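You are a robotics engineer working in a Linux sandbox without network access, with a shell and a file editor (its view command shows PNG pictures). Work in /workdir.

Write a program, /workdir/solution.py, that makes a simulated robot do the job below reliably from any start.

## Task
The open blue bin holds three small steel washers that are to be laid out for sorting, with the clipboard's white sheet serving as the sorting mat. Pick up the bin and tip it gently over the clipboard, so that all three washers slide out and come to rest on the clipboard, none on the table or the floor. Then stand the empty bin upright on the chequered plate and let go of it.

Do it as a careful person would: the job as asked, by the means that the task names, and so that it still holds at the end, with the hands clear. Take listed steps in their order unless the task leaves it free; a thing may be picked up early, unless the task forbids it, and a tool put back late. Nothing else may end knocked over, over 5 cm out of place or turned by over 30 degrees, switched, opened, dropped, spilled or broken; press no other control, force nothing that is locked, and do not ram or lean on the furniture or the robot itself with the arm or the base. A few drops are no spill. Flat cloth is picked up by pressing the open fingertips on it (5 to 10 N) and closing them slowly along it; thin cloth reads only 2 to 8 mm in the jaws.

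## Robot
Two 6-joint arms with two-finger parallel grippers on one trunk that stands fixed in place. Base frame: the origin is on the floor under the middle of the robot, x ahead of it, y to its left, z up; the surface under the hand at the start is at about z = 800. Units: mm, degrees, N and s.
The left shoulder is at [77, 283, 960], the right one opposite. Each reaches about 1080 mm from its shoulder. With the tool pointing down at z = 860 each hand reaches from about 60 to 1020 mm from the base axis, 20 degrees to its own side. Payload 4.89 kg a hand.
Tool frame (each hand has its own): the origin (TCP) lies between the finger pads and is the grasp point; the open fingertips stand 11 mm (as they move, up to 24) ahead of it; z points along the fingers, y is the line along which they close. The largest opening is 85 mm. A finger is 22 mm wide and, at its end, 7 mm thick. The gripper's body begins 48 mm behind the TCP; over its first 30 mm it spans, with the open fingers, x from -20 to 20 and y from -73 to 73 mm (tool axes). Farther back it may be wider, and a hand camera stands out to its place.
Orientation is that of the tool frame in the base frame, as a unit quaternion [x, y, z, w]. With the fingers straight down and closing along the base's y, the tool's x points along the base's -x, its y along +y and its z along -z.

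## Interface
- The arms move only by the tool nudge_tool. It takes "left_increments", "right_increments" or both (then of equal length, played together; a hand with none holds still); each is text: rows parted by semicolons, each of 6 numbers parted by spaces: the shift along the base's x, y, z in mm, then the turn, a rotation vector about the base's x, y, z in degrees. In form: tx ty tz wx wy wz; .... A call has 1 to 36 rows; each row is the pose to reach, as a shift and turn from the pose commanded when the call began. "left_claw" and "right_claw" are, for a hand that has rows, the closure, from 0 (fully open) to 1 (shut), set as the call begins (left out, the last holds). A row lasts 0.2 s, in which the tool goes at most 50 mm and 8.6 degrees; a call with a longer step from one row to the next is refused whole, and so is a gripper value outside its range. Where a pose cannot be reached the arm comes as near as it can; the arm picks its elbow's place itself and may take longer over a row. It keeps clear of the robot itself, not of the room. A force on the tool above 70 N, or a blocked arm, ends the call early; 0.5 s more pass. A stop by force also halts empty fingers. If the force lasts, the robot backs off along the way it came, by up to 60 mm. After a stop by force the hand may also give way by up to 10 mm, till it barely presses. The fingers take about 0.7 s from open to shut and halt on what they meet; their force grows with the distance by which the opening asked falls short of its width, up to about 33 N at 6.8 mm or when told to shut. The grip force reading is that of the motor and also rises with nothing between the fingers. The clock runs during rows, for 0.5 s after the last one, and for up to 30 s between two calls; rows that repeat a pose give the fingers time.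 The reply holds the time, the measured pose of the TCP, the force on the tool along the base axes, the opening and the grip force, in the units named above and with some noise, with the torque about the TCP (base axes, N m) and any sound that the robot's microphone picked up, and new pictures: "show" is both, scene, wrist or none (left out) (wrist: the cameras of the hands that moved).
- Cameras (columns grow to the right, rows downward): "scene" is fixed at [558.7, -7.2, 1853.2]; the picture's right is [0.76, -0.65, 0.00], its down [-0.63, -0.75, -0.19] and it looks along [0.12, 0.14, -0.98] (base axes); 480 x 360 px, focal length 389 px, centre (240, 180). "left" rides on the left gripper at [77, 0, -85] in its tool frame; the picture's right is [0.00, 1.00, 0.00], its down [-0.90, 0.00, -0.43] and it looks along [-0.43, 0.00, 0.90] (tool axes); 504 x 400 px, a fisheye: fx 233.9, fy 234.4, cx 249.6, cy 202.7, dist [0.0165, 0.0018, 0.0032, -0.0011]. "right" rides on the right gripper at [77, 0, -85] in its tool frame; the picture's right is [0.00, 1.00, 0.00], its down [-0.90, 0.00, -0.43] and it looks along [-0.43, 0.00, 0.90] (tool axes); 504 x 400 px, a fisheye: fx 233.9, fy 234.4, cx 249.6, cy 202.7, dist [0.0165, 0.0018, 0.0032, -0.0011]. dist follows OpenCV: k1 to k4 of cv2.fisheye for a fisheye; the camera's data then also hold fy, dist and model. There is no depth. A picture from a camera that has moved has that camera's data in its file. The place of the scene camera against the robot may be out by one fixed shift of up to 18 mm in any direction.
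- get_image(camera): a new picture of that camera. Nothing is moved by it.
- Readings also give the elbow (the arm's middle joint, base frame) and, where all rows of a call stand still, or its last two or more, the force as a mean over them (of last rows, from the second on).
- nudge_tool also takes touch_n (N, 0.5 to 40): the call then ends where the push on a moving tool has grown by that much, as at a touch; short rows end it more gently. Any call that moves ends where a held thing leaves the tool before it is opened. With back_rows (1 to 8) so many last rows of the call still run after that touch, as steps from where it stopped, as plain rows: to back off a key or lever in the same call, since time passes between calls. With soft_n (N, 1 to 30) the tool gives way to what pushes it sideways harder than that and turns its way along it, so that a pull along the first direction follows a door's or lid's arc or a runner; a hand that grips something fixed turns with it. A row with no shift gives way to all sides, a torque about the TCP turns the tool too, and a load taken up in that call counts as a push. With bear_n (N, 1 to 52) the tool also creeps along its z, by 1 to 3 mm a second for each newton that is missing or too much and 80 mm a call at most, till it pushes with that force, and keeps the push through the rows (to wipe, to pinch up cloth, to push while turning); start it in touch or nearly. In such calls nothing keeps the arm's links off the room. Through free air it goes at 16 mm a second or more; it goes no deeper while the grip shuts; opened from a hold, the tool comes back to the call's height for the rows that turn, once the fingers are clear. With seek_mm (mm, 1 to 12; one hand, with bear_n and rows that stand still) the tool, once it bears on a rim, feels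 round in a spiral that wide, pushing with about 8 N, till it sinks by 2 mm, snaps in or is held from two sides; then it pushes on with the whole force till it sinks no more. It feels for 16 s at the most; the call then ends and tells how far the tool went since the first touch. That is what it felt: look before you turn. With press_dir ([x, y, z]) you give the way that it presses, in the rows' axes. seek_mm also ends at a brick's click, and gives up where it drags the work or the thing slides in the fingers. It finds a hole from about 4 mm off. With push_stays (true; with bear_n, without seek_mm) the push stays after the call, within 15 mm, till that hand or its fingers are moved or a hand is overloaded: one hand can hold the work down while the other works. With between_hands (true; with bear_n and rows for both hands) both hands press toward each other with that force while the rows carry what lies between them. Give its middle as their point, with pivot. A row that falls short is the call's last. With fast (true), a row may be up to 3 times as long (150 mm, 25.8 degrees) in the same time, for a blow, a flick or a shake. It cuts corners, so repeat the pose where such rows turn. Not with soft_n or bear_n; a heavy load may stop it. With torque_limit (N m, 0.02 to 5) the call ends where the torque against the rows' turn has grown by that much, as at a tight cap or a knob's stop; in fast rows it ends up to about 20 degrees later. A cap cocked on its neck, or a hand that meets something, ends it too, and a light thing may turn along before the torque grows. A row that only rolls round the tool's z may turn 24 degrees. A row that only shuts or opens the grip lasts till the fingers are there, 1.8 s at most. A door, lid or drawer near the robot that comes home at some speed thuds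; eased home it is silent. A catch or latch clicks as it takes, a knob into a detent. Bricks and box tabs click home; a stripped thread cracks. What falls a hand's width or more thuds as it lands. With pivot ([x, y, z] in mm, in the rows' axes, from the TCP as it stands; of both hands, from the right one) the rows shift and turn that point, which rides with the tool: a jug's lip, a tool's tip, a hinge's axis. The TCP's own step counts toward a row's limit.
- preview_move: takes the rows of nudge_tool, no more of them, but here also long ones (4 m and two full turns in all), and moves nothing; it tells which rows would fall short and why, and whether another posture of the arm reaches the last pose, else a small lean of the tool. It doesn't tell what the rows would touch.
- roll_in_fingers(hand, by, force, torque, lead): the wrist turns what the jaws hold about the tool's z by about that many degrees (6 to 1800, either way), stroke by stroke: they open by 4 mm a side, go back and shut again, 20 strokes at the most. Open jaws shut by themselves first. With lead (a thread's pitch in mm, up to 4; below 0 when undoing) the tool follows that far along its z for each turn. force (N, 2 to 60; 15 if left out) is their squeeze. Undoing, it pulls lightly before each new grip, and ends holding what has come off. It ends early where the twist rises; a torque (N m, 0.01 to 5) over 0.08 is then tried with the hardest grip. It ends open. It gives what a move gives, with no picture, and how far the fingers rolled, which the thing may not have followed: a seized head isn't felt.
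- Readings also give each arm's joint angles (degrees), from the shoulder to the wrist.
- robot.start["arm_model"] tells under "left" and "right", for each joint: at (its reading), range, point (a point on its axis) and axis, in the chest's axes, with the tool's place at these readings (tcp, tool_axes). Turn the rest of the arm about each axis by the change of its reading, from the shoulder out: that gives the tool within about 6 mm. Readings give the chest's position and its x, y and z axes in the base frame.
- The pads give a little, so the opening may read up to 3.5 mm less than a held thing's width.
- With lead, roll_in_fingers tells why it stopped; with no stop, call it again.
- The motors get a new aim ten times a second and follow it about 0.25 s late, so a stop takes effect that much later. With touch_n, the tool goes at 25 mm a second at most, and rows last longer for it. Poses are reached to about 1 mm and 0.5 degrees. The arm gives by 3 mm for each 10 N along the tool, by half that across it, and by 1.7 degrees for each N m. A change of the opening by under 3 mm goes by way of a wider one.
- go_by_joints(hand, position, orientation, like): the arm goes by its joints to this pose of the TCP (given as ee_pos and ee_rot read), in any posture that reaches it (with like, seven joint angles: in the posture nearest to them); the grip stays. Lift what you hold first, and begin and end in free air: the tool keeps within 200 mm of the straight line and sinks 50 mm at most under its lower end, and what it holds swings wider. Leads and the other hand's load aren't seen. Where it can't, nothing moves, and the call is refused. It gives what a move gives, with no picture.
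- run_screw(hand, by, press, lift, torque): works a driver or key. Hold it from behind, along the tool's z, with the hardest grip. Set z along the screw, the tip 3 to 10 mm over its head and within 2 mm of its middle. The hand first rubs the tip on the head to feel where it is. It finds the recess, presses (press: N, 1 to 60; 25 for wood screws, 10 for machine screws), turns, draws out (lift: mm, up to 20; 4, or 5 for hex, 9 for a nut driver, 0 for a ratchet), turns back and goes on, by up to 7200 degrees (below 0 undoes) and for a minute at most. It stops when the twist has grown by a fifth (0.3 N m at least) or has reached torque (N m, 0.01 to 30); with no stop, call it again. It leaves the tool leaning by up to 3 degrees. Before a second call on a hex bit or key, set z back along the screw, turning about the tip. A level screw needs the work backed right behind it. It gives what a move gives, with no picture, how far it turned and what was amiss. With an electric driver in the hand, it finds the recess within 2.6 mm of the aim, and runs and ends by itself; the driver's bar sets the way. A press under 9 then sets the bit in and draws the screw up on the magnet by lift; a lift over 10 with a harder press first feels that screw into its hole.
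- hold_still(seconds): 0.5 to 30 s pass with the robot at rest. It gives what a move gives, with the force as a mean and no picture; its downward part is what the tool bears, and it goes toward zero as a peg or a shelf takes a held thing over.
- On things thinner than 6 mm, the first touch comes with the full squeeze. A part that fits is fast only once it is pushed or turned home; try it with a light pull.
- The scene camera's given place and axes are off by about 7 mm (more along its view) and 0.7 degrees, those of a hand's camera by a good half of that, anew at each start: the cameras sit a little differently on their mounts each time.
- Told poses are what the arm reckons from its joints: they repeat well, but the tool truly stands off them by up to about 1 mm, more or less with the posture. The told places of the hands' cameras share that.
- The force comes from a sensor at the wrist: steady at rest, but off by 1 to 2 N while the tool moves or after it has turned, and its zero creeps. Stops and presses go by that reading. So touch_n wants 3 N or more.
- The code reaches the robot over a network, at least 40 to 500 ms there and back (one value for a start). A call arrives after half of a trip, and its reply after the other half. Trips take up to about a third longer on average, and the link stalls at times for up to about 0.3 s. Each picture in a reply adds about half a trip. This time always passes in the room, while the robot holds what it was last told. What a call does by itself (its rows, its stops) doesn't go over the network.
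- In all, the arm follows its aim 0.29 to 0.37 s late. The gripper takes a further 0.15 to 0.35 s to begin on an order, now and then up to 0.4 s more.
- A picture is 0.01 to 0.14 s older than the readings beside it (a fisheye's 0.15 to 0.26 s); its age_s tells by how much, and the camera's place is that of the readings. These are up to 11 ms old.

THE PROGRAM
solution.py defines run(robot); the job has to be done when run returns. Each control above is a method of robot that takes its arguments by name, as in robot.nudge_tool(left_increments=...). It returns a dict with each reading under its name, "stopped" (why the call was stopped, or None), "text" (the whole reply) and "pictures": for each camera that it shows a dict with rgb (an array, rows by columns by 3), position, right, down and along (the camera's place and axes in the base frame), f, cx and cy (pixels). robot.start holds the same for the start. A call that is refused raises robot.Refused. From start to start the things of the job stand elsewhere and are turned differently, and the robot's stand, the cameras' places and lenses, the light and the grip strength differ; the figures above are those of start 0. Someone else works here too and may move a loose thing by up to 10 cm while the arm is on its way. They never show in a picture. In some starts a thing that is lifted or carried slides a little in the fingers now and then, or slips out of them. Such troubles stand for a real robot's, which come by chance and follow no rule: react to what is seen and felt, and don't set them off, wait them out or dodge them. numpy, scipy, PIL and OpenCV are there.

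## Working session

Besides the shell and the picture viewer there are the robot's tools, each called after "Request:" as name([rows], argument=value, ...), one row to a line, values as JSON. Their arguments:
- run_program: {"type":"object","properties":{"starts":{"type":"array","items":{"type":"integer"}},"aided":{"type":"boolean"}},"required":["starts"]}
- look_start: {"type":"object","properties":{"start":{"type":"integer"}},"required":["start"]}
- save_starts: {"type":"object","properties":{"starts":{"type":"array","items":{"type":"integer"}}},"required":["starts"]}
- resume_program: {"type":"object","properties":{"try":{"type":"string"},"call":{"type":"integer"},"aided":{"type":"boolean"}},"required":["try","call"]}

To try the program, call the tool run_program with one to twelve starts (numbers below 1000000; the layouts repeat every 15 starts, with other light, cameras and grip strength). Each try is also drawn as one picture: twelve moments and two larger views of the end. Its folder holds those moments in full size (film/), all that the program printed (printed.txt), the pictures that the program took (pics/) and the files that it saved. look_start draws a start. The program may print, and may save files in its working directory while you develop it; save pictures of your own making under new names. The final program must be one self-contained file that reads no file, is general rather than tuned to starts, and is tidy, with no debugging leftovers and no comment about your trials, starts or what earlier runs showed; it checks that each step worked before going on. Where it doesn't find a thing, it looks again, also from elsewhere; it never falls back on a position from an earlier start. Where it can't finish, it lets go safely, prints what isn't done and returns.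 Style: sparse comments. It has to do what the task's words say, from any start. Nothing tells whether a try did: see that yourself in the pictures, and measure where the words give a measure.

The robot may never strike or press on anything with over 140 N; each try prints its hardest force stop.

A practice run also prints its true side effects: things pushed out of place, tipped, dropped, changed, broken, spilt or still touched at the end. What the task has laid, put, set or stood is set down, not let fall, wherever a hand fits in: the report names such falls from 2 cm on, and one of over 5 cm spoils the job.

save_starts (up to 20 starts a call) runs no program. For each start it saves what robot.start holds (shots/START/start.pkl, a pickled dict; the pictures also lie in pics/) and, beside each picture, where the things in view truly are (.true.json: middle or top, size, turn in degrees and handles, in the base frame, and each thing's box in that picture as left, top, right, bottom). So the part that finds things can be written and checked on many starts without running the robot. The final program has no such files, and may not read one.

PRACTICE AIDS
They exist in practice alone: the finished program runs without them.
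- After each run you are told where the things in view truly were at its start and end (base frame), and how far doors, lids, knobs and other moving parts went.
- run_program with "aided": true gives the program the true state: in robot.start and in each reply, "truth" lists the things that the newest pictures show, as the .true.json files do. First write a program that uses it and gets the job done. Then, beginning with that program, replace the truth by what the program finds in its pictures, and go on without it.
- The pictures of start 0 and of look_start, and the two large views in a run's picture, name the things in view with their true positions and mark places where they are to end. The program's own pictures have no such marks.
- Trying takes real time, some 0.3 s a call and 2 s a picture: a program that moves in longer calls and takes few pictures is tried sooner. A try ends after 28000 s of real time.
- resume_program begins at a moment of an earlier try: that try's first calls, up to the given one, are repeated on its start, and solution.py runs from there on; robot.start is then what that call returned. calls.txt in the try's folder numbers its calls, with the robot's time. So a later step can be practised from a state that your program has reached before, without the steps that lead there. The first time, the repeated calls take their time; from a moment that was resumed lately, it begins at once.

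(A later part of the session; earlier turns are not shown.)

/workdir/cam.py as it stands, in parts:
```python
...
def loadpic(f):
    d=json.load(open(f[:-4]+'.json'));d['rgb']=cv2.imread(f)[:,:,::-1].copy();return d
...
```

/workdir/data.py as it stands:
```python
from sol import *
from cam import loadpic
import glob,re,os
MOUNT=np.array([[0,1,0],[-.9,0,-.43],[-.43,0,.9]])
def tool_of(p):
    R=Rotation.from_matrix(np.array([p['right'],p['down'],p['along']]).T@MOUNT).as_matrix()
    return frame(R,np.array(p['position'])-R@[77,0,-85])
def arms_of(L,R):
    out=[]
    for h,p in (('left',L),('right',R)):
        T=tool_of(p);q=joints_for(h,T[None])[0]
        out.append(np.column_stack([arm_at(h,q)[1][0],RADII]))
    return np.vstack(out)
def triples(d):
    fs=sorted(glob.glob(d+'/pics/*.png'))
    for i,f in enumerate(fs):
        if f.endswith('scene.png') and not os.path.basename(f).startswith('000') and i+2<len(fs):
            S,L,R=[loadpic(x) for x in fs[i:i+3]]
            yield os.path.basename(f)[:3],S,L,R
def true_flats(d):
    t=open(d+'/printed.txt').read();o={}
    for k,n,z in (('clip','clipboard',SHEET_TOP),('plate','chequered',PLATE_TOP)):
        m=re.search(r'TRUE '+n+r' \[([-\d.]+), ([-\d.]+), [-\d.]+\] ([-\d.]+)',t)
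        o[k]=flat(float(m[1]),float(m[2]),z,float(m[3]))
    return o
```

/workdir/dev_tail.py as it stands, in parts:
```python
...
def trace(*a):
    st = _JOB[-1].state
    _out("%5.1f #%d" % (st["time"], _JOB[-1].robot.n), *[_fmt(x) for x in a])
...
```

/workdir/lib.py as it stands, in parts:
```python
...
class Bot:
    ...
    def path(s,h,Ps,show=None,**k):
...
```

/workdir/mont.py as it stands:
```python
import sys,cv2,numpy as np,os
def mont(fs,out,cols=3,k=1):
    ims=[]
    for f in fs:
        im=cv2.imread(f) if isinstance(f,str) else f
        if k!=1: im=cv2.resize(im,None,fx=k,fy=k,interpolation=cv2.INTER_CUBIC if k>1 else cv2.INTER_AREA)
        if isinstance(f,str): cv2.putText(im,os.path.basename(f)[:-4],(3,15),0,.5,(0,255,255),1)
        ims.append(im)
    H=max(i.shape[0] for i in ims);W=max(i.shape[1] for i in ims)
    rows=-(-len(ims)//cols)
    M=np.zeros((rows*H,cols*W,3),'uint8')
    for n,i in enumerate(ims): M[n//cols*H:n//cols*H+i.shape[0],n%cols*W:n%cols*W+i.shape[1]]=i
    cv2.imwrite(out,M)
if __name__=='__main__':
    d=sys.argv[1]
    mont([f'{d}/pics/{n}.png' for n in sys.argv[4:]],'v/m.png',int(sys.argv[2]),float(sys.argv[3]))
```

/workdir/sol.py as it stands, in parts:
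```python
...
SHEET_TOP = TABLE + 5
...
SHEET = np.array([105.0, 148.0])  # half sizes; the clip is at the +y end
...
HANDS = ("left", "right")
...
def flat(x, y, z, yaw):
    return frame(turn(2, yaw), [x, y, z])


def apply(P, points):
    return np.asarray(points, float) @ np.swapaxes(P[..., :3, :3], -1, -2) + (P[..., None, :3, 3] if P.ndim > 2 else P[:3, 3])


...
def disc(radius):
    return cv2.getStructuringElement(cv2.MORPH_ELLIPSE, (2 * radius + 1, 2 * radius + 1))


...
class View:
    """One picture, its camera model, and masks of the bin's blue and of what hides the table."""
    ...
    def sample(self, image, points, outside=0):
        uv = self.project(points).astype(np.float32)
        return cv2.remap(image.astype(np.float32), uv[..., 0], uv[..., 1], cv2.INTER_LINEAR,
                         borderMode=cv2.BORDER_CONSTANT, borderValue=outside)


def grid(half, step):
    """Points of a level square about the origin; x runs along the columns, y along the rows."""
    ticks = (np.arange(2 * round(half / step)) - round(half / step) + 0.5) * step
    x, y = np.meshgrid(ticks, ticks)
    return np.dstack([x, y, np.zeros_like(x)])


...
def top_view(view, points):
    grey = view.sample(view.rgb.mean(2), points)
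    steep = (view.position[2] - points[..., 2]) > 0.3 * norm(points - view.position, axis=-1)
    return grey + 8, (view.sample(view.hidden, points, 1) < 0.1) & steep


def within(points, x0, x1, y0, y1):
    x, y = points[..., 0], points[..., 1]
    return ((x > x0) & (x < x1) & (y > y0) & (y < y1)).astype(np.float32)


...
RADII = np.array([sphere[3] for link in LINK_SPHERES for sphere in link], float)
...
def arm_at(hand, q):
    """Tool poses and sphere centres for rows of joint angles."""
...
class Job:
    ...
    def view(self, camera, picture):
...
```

View /workdir/v/m.png

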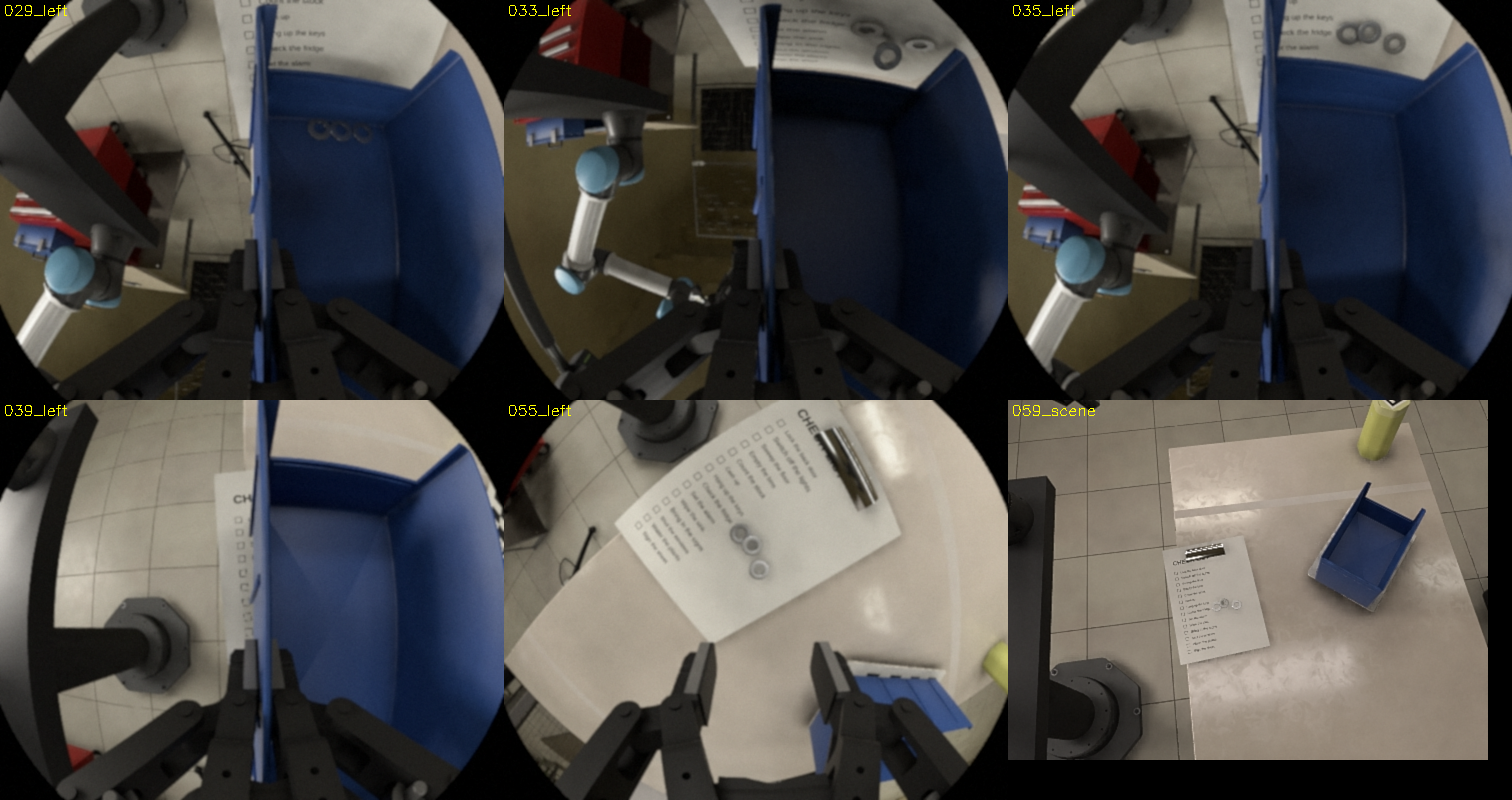

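```bash
cd /workdir && cat > wdata.py <<'EOF'
from sol import *
from cam import loadpic
from data import *
import pickle,glob,os,re
def shots(d):
    """hand pictures of a run in order with the readings at that call"""
    L=pickle.load(open(d+'/log.pkl','rb'))
    fs=[f for f in sorted(glob.glob(d+'/pics/*.png')) if not os.path.basename(f).startswith('000')]
    calls=[(n,k,r) for n,name,k,r in L if name=='get_image']
    assert len(fs)==len(calls),(d,len(fs),len(calls))
    return [(n,k['camera'],f,r) for (n,k,r),f in zip(calls,fs)]
def marks(d,word):
    return [(int(l.split()[1][1:]),l) for l in open(d+'/trace.txt') if len(l.split())>2 and l.split()[2]==word]
def hand_of(d,n):
    return [l.split()[3] for m,l in marks(d,'grasp') if m<=n][-1]
def arms_from(r):
    arms=[]
    for hand in HANDS:
        tool, spheres = arm_at(hand, np.delete(r[f"{hand}_joint angles"], 2)[None])
        arms += [np.column_stack([spheres[0], RADII]), [*apply(tool[0], [0, 0, -25]), 50]]
    return np.vstack(arms)
EOF
python3 - <<'EOF'
from wdata import *
from mont import mont
full=[];back=[]
for d in sorted(glob.glob('runs/015_*')):
    S=shots(d);n=marks(d,'washers')[0][0]
    i=[k for k,s in enumerate(S) if s[0]==n][0]
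    for lst,k in ((full,i-1),(back,i)):
        im=cv2.imread(S[k][2])[:200].copy();cv2.putText(im,d[-2:],(3,15),0,.5,(0,255,255),1);lst.append(im)
mont(full,'v/full.png',3);mont(back,'v/back.png',3)
EOF
```

```text
(no output)
```

View /workdir/v/full.png

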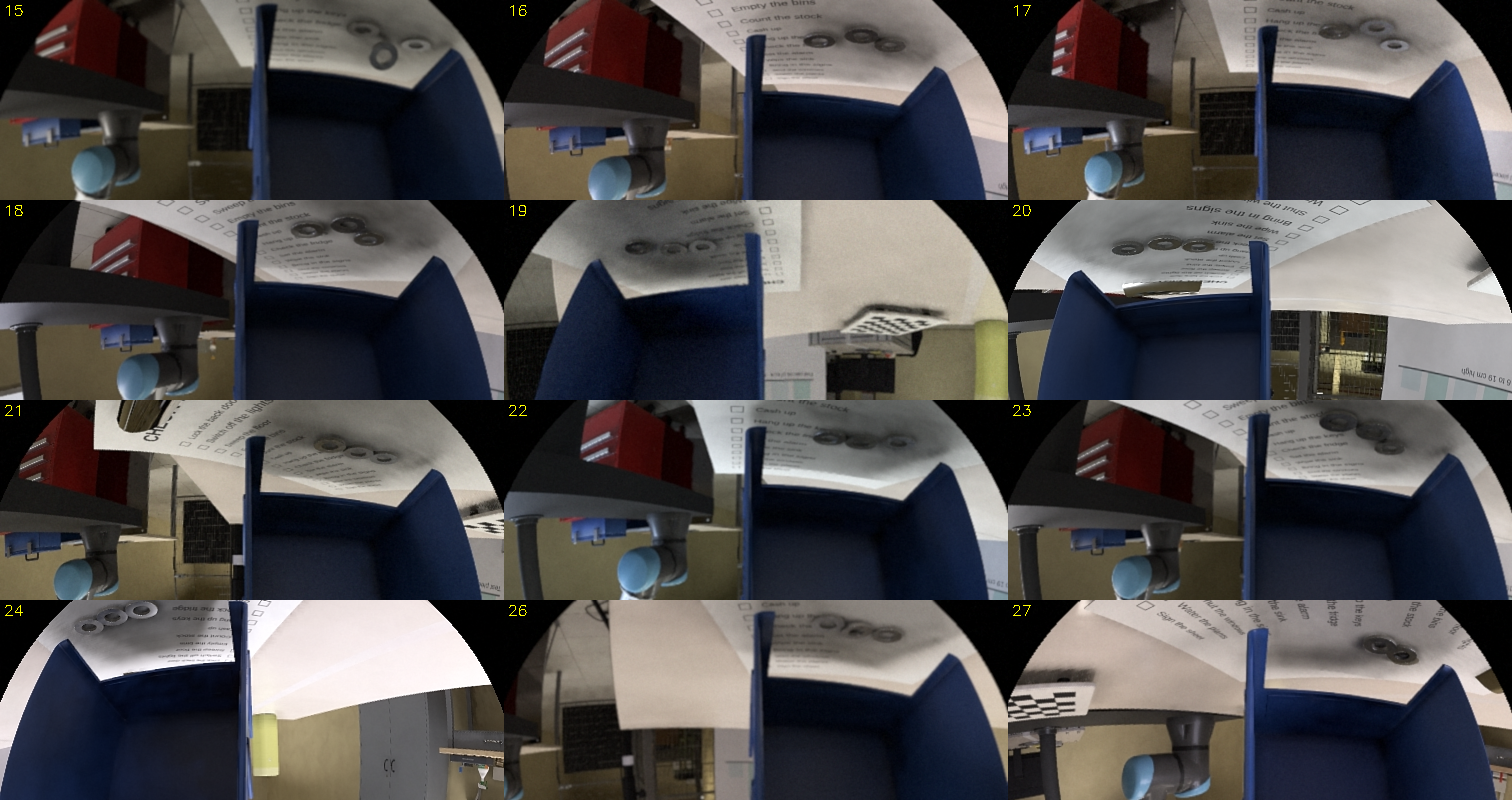

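View /workdir/v/back.png

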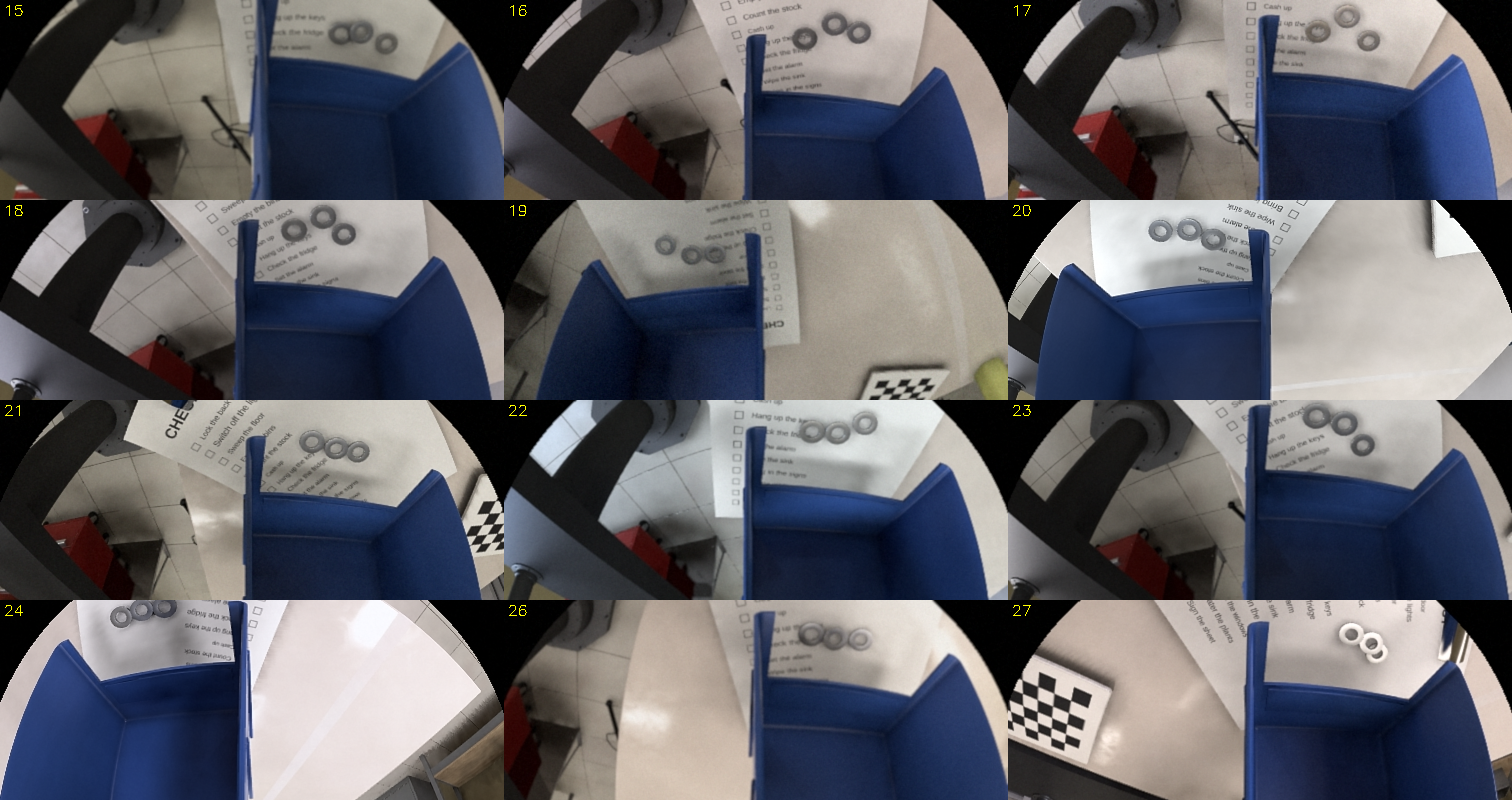

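```bash
cd /workdir && cat > t_wash.py <<'EOF'
from wdata import *
from mont import mont
import sys
def rings(view, sheet):
    local = grid(160, 1.0)
    points = apply(sheet, local.reshape(-1,3) + [0,0,2]).reshape(local.shape)
    grey, seen = top_view(view, points)
    gy, gx = np.gradient(np.log(cv2.GaussianBlur(grey, (0, 0), SIG)))
    g = gx + 1j * gy
    field = g * g / (np.abs(g) ** 2 + EPS ** 2) * seen
    k = grid(16.5, 1.0) if 0 else np.dstack(np.meshgrid(np.arange(-16,17),np.arange(-16,17)))
    r = np.hypot(k[...,0],k[...,1]); radial = (k[...,0]+1j*k[...,1])**2/np.maximum(r,1)**2
    sc=[]
    for radius in (RO,RI):
        w = np.exp(-((r-radius)/WID)**2/2); w/=w.sum()
        sc.append(cv2.filter2D(field.real,-1,w*radial.real)+cv2.filter2D(field.imag,-1,w*radial.imag))
    score = np.minimum(*sc)*MIX+(1-MIX)*(sc[0]+sc[1])/2
    score*= within(local,-SHEET[0],SHEET[0],-SHEET[1],SHEET[1])
    pk=np.argwhere((score==cv2.dilate(score,disc(NMS)))&(score>0.05))
    pk=sorted(pk,key=lambda p:-score[tuple(p)])[:6]
    return grey,score,pk,sc
SIG,EPS,RO,RI,WID,MIX,NMS=0.8,0.01,12,6.5,1.0,0.5,6
def sheet_at(d,n):
    l=[l for m,l in marks(d,'track')+marks(d,'find') if m<=n and ' sheet ' in l]
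    l.sort(key=lambda s:float(s.split()[0]))
    m=re.findall(r'<([-\d]+) ([-\d]+) y([-\d]+)>',l[-1])[-1]
    return flat(float(m[0]),float(m[1]),SHEET_TOP,float(m[2]))
def dataset(pat):
    out=[]
    for d in sorted(glob.glob(pat)):
        S=shots(d);ws=marks(d,'washers')
        if not ws: continue
        n=ws[0][0];h=hand_of(d,n)
        i=[k for k,s in enumerate(S) if s[0]==n][0]
        mine=[k for k,s in enumerate(S) if s[1]==h]
        j=mine.index(i)
        sel=[('back',i),('neg',mine[j-2]),('neg',mine[j-3]),('neg',mine[j-5])]
        fin=[m for m,l in marks(d,'track') if m>n and ' sheet ' in l]
        if fin: sel.append(('final',[k for k in mine if S[k][0]<=fin[-1]][-1]))
        for kind,k in sel:
            out.append((d[-2:],kind,View(loadpic(S[k][2]),arms_from(S[k][3])),sheet_at(d,S[k][0])))
    return out
if __name__=='__main__':
    D=dataset(sys.argv[1]);ims=[]
    for name,kind,v,sh in D:
        grey,score,pk,sc=rings(v,sh)
        print(name,kind,[round(float(score[tuple(p)]),2) for p in pk])
        if kind!='neg':
            im=cv2.cvtColor(np.clip(grey,0,255).astype('uint8'),cv2.COLOR_GRAY2BGR)
            im=cv2.resize(im,None,fx=2,fy=2,interpolation=cv2.INTER_CUBIC)
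            for p in pk[:4]: cv2.putText(im,'%d'%(100*score[tuple(p)]),(2*int(p[1])-8,2*int(p[0])+4),0,.4,(0,0,255),1)
            c=np.mean(pk[:3],0).astype(int)*2; c=np.clip(c,120,520)
            ims.append(im[c[0]-120:c[0]+120,c[1]-120:c[1]+120])
    mont(ims,'v/m.png',6)
EOF
python3 t_wash.py 'runs/015_*'
```

```text
Traceback (most recent call last):
  File "/workdir/t_wash.py", line 44, in <module>
    D=dataset(sys.argv[1]);ims=[]
  File "/workdir/t_wash.py", line 41, in dataset
    out.append((d[-2:],kind,View(loadpic(S[k][2]),arms_from(S[k][3])),sheet_at(d,S[k][0])))
                                                  ~~~~~~~~~^^^^^^^^^
  File "/workdir/wdata.py", line 19, in arms_from
    tool, spheres = arm_at(hand, np.delete(r[f"{hand}_joint angles"], 2)[None])
                                           ~^^^^^^^^^^^^^^^^^^^^^^^^
KeyError: 'left_joint angles'
```

View /workdir/v/m.png

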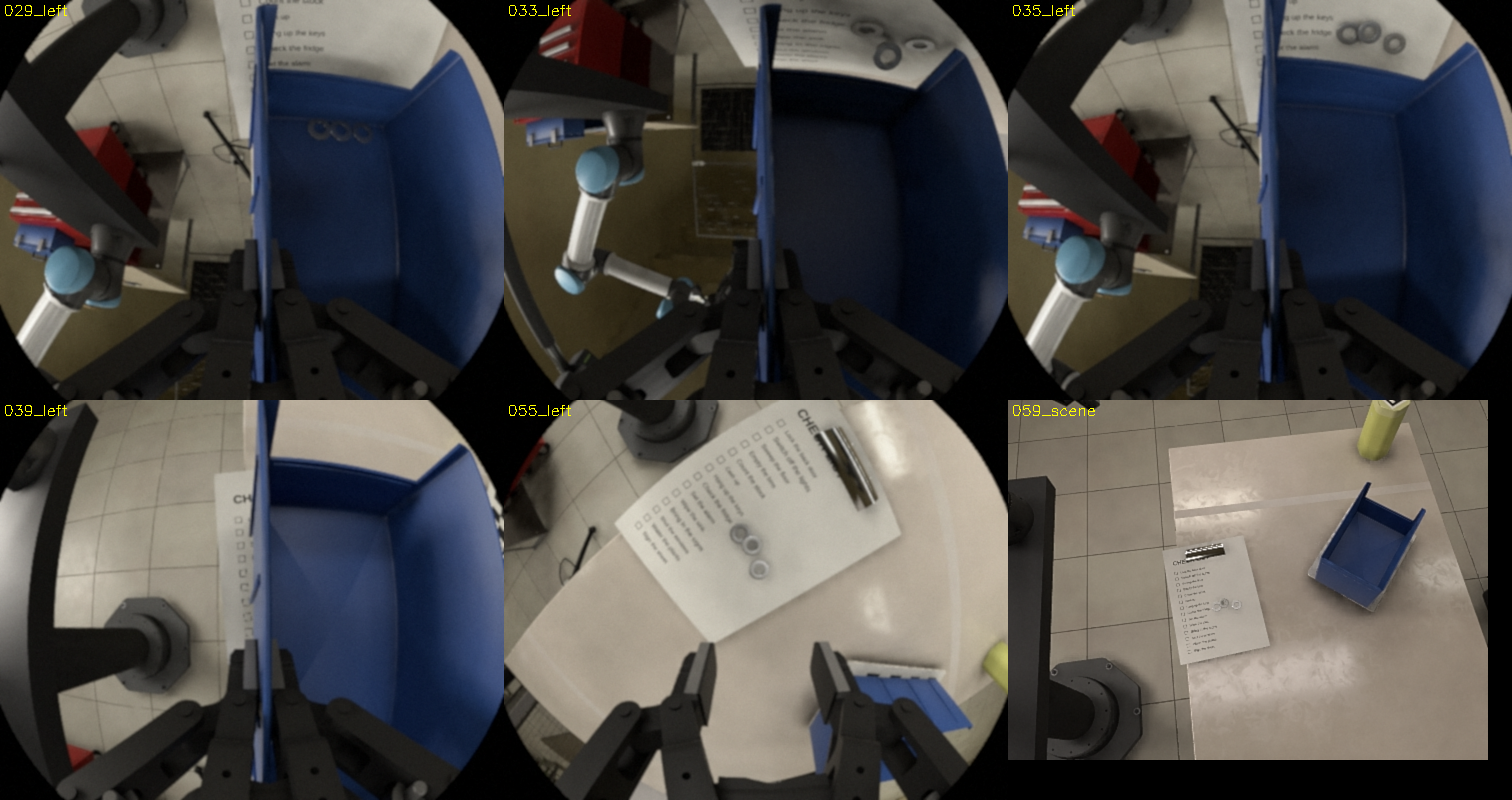

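```bash
cd /workdir && python3 - <<'EOF'
s=open('wdata.py').read()
s=s.replace("""    calls=[(n,k,r) for n,name,k,r in L if name=='get_image']
""","""    calls=[];last={}
    for n,name,k,r in L:
        last={**last,**r}
        if name=='get_image': calls.append((n,k,last))
""")
open('wdata.py','w').write(s)
EOF
python3 t_wash.py 'runs/015_*'
```

```text
15 back [0.77, 0.7, 0.58, 0.23, 0.17, 0.17]
15 neg [0.21, 0.2, 0.14, 0.14, 0.14, 0.14]
15 neg [0.34, 0.26, 0.22, 0.2, 0.19, 0.19]
15 neg [0.22, 0.2, 0.19, 0.18, 0.15, 0.14]
15 final [0.64, 0.63, 0.58, 0.28, 0.25, 0.24]
16 back [0.88, 0.86, 0.84, 0.2, 0.19, 0.16]
16 neg [0.3, 0.15, 0.14, 0.13, 0.13, 0.13]
16 neg [0.26, 0.2, 0.19, 0.18, 0.17, 0.17]
16 neg [0.31, 0.21, 0.17, 0.17, 0.17, 0.16]
16 final [0.68, 0.66, 0.5, 0.33, 0.28, 0.26]
17 back [0.87, 0.68, 0.62, 0.24, 0.2, 0.19]
17 neg [0.2, 0.19, 0.18, 0.18, 0.15, 0.14]
17 neg [0.28, 0.27, 0.21, 0.19, 0.17, 0.17]
17 neg [0.27, 0.18, 0.16, 0.16, 0.15, 0.13]
17 final [0.64, 0.58, 0.52, 0.26, 0.25, 0.23]
18 back [0.88, 0.85, 0.85, 0.19, 0.19, 0.18]
18 neg [0.29, 0.26, 0.19, 0.17, 0.17, 0.15]
18 neg [0.3, 0.21, 0.18, 0.18, 0.17, 0.17]
18 neg [0.26, 0.22, 0.18, 0.16, 0.15, 0.15]
18 final [0.66, 0.63, 0.56, 0.26, 0.25, 0.24]
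19 back [0.71, 0.69, 0.49, 0.21, 0.2, 0.19]
19 neg [0.24, 0.2, 0.2, 0.19, 0.19, 0.18]
19 neg [0.2, 0.19, 0.18, 0.18, 0.18, 0.17]
19 neg [0.15, 0.11, 0.1, 0.09, 0.09, 0.06]
19 final [0.86, 0.8, 0.69, 0.42, 0.25, 0.24]
20 back [0.77, 0.69, 0.59, 0.24, 0.22, 0.2]
20 neg [0.24, 0.19, 0.18, 0.17, 0.17, 0.17]
20 neg [0.19, 0.19, 0.17, 0.16, 0.16, 0.14]
20 neg [0.19, 0.17, 0.12, 0.11, 0.11, 0.11]
20 final [0.77, 0.7, 0.55, 0.25, 0.23, 0.2]
21 back [0.73, 0.72, 0.57, 0.26, 0.23, 0.21]
21 neg [0.31, 0.21, 0.21, 0.19, 0.19, 0.19]
21 neg [0.22, 0.2, 0.18, 0.17, 0.16, 0.15]
21 neg [0.33, 0.24, 0.22, 0.2, 0.2, 0.19]
21 final [0.68, 0.65, 0.63, 0.32, 0.25, 0.22]
22 back [0.73, 0.68, 0.62, 0.34, 0.24, 0.21]
22 neg [0.33, 0.22, 0.2, 0.19, 0.15, 0.15]
22 neg [0.41, 0.28, 0.22, 0.19, 0.18, 0.18]
22 neg [0.2, 0.18, 0.17, 0.15, 0.14, 0.14]
22 final [0.73, 0.61, 0.52, 0.29, 0.29, 0.25]
23 back [0.93, 0.88, 0.82, 0.25, 0.25, 0.22]
23 neg [0.24, 0.21, 0.2, 0.17, 0.16, 0.15]
23 neg [0.37, 0.22, 0.2, 0.16, 0.16, 0.16]
23 neg [0.22, 0.2, 0.19, 0.18, 0.15, 0.15]
23 final [0.7, 0.53, 0.44, 0.3, 0.29, 0.27]
24 back [0.73, 0.35, 0.32, 0.24, 0.19, 0.17]
24 neg [0.26, 0.23, 0.22, 0.18, 0.17, 0.17]
24 neg [0.22, 0.16, 0.16, 0.15, 0.15, 0.14]
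24 neg []
24 final [0.6, 0.58, 0.54, 0.31, 0.28, 0.26]
26 back [0.56, 0.53, 0.48, 0.24, 0.2, 0.18]
26 neg [0.28, 0.22, 0.15, 0.13, 0.13, 0.13]
26 neg [0.42, 0.21, 0.2, 0.17, 0.17, 0.17]
26 neg [0.26, 0.21, 0.2, 0.19, 0.19, 0.18]
26 final [0.86, 0.71, 0.65, 0.45, 0.28, 0.27]
27 back [0.78, 0.72, 0.48, 0.25, 0.19, 0.19]
27 neg [0.21, 0.2, 0.2, 0.2, 0.18, 0.16]
27 neg [0.27, 0.24, 0.23, 0.21, 0.21, 0.2]
27 neg [0.3, 0.27, 0.24, 0.23, 0.23, 0.21]
27 final [0.26, 0.23, 0.21, 0.2, 0.2, 0.2]
```

View /workdir/v/m.png

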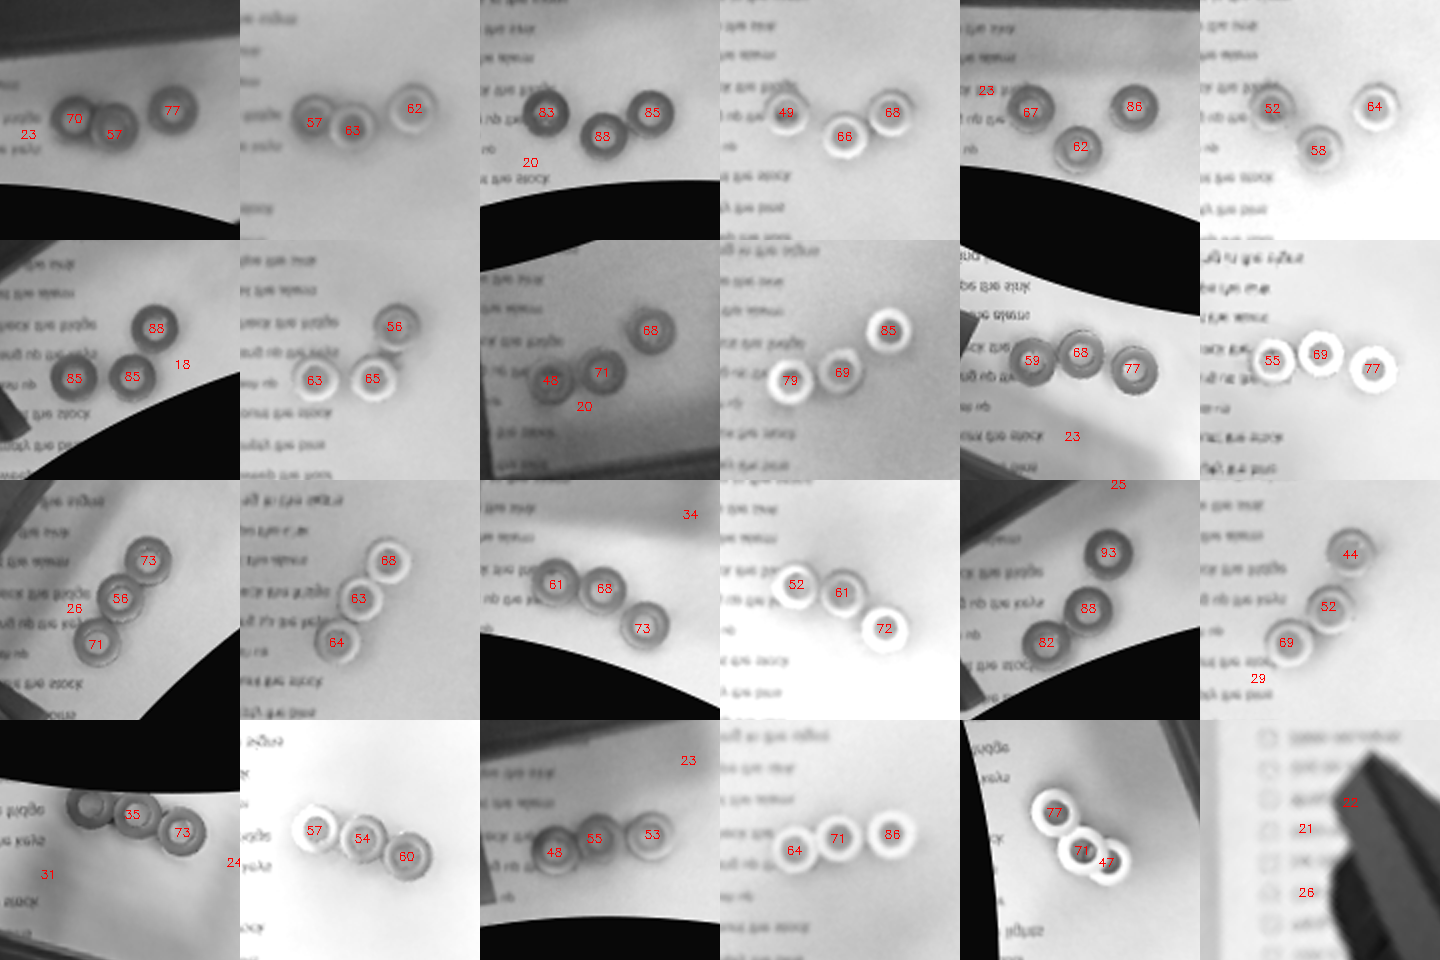

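```bash
cd /workdir && cat > t_wash2.py <<'EOF'
from t_wash import *
import itertools
D=dataset('runs/015_*')
local = grid(160, 1.0)
G=[]
for name,kind,v,sh in D:
    points = apply(sh, local.reshape(-1,3) + [0,0,2]).reshape(local.shape)
    grey=v.sample(v.rgb.mean(2),points)+8
    G.append((name,kind,grey))
k = np.dstack(np.meshgrid(np.arange(-16,17),np.arange(-16,17)))
r = np.hypot(k[...,0],k[...,1]); radial = (k[...,0]+1j*k[...,1])**2/np.maximum(r,1)**2
mask=within(local,-SHEET[0],SHEET[0],-SHEET[1],SHEET[1])
res=[]
for SIG,HP,EPS in itertools.product((0.6,1.0),(0,3,6),(0.004,0.008,0.016)):
    F=[]
    for name,kind,grey in G:
        lg=np.log(grey);s=cv2.GaussianBlur(lg,(0,0),SIG)
        if HP: s=s-cv2.GaussianBlur(lg,(0,0),HP)
        gy,gx=np.gradient(s);g=gx+1j*gy
        F.append(g*g/(np.abs(g)**2+EPS**2))
    for RO,RI,WID in itertools.product((11.5,12.2),(6,6.7),(1.0,1.6)):
        S=[]
        for f in F:
            sc=[]
            for radius in (RO,RI):
                w = np.exp(-((r-radius)/WID)**2/2); w/=w.sum()
                sc.append(cv2.filter2D(f.real.astype('f'),-1,w*radial.real)+cv2.filter2D(f.imag.astype('f'),-1,w*radial.imag))
            S.append(sc)
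        for MIX in (0,1):
            pos=[];neg=[]
            for (name,kind,_),sc in zip(G,S):
                score=(np.minimum(*sc)*MIX+(1-MIX)*(sc[0]+sc[1])/2)*mask
                pk=np.sort(score[(score==cv2.dilate(score,disc(6)))])[::-1]
                if kind=='neg' or (name,kind)==('27','final'): neg.append(pk[0])
                else: pos.append(pk[2]);neg.append(pk[3])
            pos=np.sort(pos);neg=np.sort(neg)[::-1]
            res.append((pos[:3].mean()/neg[:3].mean(),SIG,HP,EPS,RO,RI,WID,MIX,pos[:3].round(2),neg[:3].round(2)))
for x in sorted(res,key=lambda x:-x[0])[:15]: print(x)
EOF
time python3 t_wash2.py
```

```text
(np.float32(0.8156983), 0.6, 0, 0.008, 11.5, 6, 1.0, 0, array([0.5 , 0.5 , 0.52], dtype=float32), array([0.7 , 0.61, 0.56], dtype=float32))
(np.float32(0.8156317), 0.6, 0, 0.004, 11.5, 6, 1.0, 0, array([0.51, 0.52, 0.54], dtype=float32), array([0.72, 0.62, 0.58], dtype=float32))
(np.float32(0.81546533), 0.6, 0, 0.008, 11.5, 6.7, 1.0, 0, array([0.51, 0.52, 0.54], dtype=float32), array([0.71, 0.61, 0.6 ], dtype=float32))
(np.float32(0.8139283), 0.6, 0, 0.004, 11.5, 6.7, 1.0, 0, array([0.52, 0.52, 0.55], dtype=float32), array([0.72, 0.62, 0.61], dtype=float32))
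(np.float32(0.81020814), 0.6, 0, 0.016, 11.5, 6.7, 1.0, 0, array([0.49, 0.49, 0.5 ], dtype=float32), array([0.68, 0.58, 0.56], dtype=float32))
(np.float32(0.80535984), 1.0, 0, 0.004, 12.2, 6, 1.0, 0, array([0.51, 0.51, 0.52], dtype=float32), array([0.69, 0.63, 0.6 ], dtype=float32))
(np.float32(0.8013114), 0.6, 3, 0.016, 11.5, 6, 1.0, 0, array([0.41, 0.44, 0.45], dtype=float32), array([0.62, 0.52, 0.49], dtype=float32))
(np.float32(0.7985534), 0.6, 0, 0.016, 11.5, 6, 1.0, 0, array([0.45, 0.47, 0.49], dtype=float32), array([0.66, 0.58, 0.53], dtype=float32))
(np.float32(0.78909856), 1.0, 0, 0.008, 12.2, 6, 1.0, 0, array([0.49, 0.5 , 0.51], dtype=float32), array([0.68, 0.62, 0.59], dtype=float32))
(np.float32(0.7885517), 0.6, 0, 0.004, 12.2, 6.7, 1.0, 0, array([0.47, 0.51, 0.56], dtype=float32), array([0.72, 0.62, 0.61], dtype=float32))
(np.float32(0.78681856), 0.6, 0, 0.008, 12.2, 6.7, 1.0, 0, array([0.47, 0.5 , 0.54], dtype=float32), array([0.71, 0.6 , 0.6 ], dtype=float32))
(np.float32(0.78609806), 1.0, 0, 0.004, 12.2, 6.7, 1.0, 0, array([0.51, 0.52, 0.53], dtype=float32), array([0.73, 0.63, 0.63], dtype=float32))
(np.float32(0.7819277), 0.6, 0, 0.004, 12.2, 6, 1.0, 0, array([0.46, 0.51, 0.53], dtype=float32), array([0.69, 0.61, 0.61], dtype=float32))
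(np.float32(0.78001755), 1.0, 3, 0.016, 11.5, 6, 1.0, 0, array([0.42, 0.42, 0.42], dtype=float32), array([0.62, 0.52, 0.48], dtype=float32))
(np.float32(0.7787276), 0.6, 0, 0.016, 12.2, 6.7, 1.0, 0, array([0.45, 0.48, 0.49], dtype=float32), array([0.68, 0.57, 0.57], dtype=float32))
real	3m35.661s
user	3m36.283s
sys	0m0.500s
```

```bash
cd /workdir && python3 - <<'EOF'
s=open('t_wash2.py').read()
s=s.replace("G.append((name,kind,grey))","G.append((name,kind,grey));SEEN.append(v.sample(cv2.morphologyEx(v.blue.astype('uint8'),cv2.MORPH_CLOSE,disc(15)),points,1)<0.1)")
s=s.replace("G=[]","G=[];SEEN=[]")
s=s.replace("F.append(g*g/(np.abs(g)**2+EPS**2))","F.append(g*g/(np.abs(g)**2+EPS**2)*SEEN[len(F)])")
s=s.replace("(0.6,1.0),(0,3,6),(0.004,0.008,0.016)","(0.6,),(0,3,6),(0.004,0.008,0.016)").replace("(11.5,12.2),(6,6.7),(1.0,1.6)","(11.5,12.2),(6.3,),(1.0,)")
open('t_wash2.py','w').write(s)
EOF
time python3 t_wash2.py
```

```text
(np.float32(0.9628113), 0.6, 0, 0.004, 11.5, 6.3, 1.0, 0, array([0.52, 0.53, 0.54], dtype=float32), array([0.62, 0.54, 0.49], dtype=float32))
(np.float32(0.96238697), 0.6, 0, 0.008, 12.2, 6.3, 1.0, 0, array([0.46, 0.5 , 0.52], dtype=float32), array([0.6 , 0.49, 0.45], dtype=float32))
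(np.float32(0.96165144), 0.6, 0, 0.008, 11.5, 6.3, 1.0, 0, array([0.51, 0.52, 0.52], dtype=float32), array([0.61, 0.52, 0.48], dtype=float32))
(np.float32(0.96146023), 0.6, 0, 0.016, 12.2, 6.3, 1.0, 0, array([0.45, 0.46, 0.48], dtype=float32), array([0.57, 0.44, 0.44], dtype=float32))
(np.float32(0.95335704), 0.6, 0, 0.004, 12.2, 6.3, 1.0, 0, array([0.47, 0.52, 0.53], dtype=float32), array([0.61, 0.51, 0.46], dtype=float32))
(np.float32(0.9493944), 0.6, 0, 0.016, 11.5, 6.3, 1.0, 0, array([0.47, 0.47, 0.5 ], dtype=float32), array([0.58, 0.47, 0.46], dtype=float32))
(np.float32(0.9376977), 0.6, 0, 0.008, 12.2, 6.3, 1.0, 1, array([0.41, 0.43, 0.44], dtype=float32), array([0.53, 0.42, 0.41], dtype=float32))
(np.float32(0.92813104), 0.6, 0, 0.016, 11.5, 6.3, 1.0, 1, array([0.39, 0.42, 0.43], dtype=float32), array([0.53, 0.42, 0.4 ], dtype=float32))
(np.float32(0.92767113), 0.6, 0, 0.008, 11.5, 6.3, 1.0, 1, array([0.42, 0.44, 0.46], dtype=float32), array([0.56, 0.45, 0.42], dtype=float32))
(np.float32(0.9216355), 0.6, 6, 0.016, 11.5, 6.3, 1.0, 1, array([0.28, 0.4 , 0.41], dtype=float32), array([0.42, 0.38, 0.38], dtype=float32))
(np.float32(0.9195417), 0.6, 0, 0.004, 12.2, 6.3, 1.0, 1, array([0.43, 0.45, 0.45], dtype=float32), array([0.55, 0.46, 0.44], dtype=float32))
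(np.float32(0.9172218), 0.6, 0, 0.016, 12.2, 6.3, 1.0, 1, array([0.37, 0.4 , 0.42], dtype=float32), array([0.5 , 0.41, 0.39], dtype=float32))
(np.float32(0.9045379), 0.6, 0, 0.004, 11.5, 6.3, 1.0, 1, array([0.44, 0.45, 0.48], dtype=float32), array([0.58, 0.49, 0.45], dtype=float32))
(np.float32(0.89676183), 0.6, 6, 0.016, 11.5, 6.3, 1.0, 0, array([0.32, 0.48, 0.48], dtype=float32), array([0.49, 0.47, 0.46], dtype=float32))
(np.float32(0.8902785), 0.6, 3, 0.016, 11.5, 6.3, 1.0, 0, array([0.39, 0.42, 0.44], dtype=float32), array([0.48, 0.47, 0.45], dtype=float32))
real	0m35.088s
user	0m36.910s
sys	0m0.444s
```

```bash
cd /workdir && python3 - <<'EOF'
s=open('t_wash.py').read()
s=s.replace("    grey, seen = top_view(view, points)\n","    grey=view.sample(view.rgb.mean(2),points)+8;seen=view.sample(cv2.morphologyEx(view.blue.astype('uint8'),cv2.MORPH_CLOSE,disc(15)),points,1)<0.1\n")
s=s.replace("SIG,EPS,RO,RI,WID,MIX,NMS=0.8,0.01,12,6.5,1.0,0.5,6","SIG,EPS,RO,RI,WID,MIX,NMS=0.6,0.012,11.8,6.3,1.0,0,6")
s=s.replace("if kind!='neg':","f=pk[0 if kind=='neg' else 3] if len(pk)>3 else None\n        if f is not None and score[tuple(f)]>0.36:").replace("c=np.mean(pk[:3],0).astype(int)*2","c=f*2")
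open('t_wash3.py','w').write(s)
EOF
python3 t_wash3.py 'runs/015_*' | awk '{print}' | head -0; python3 t_wash3.py 'runs/015_*' > /dev/null
```

```text
(no output)
```

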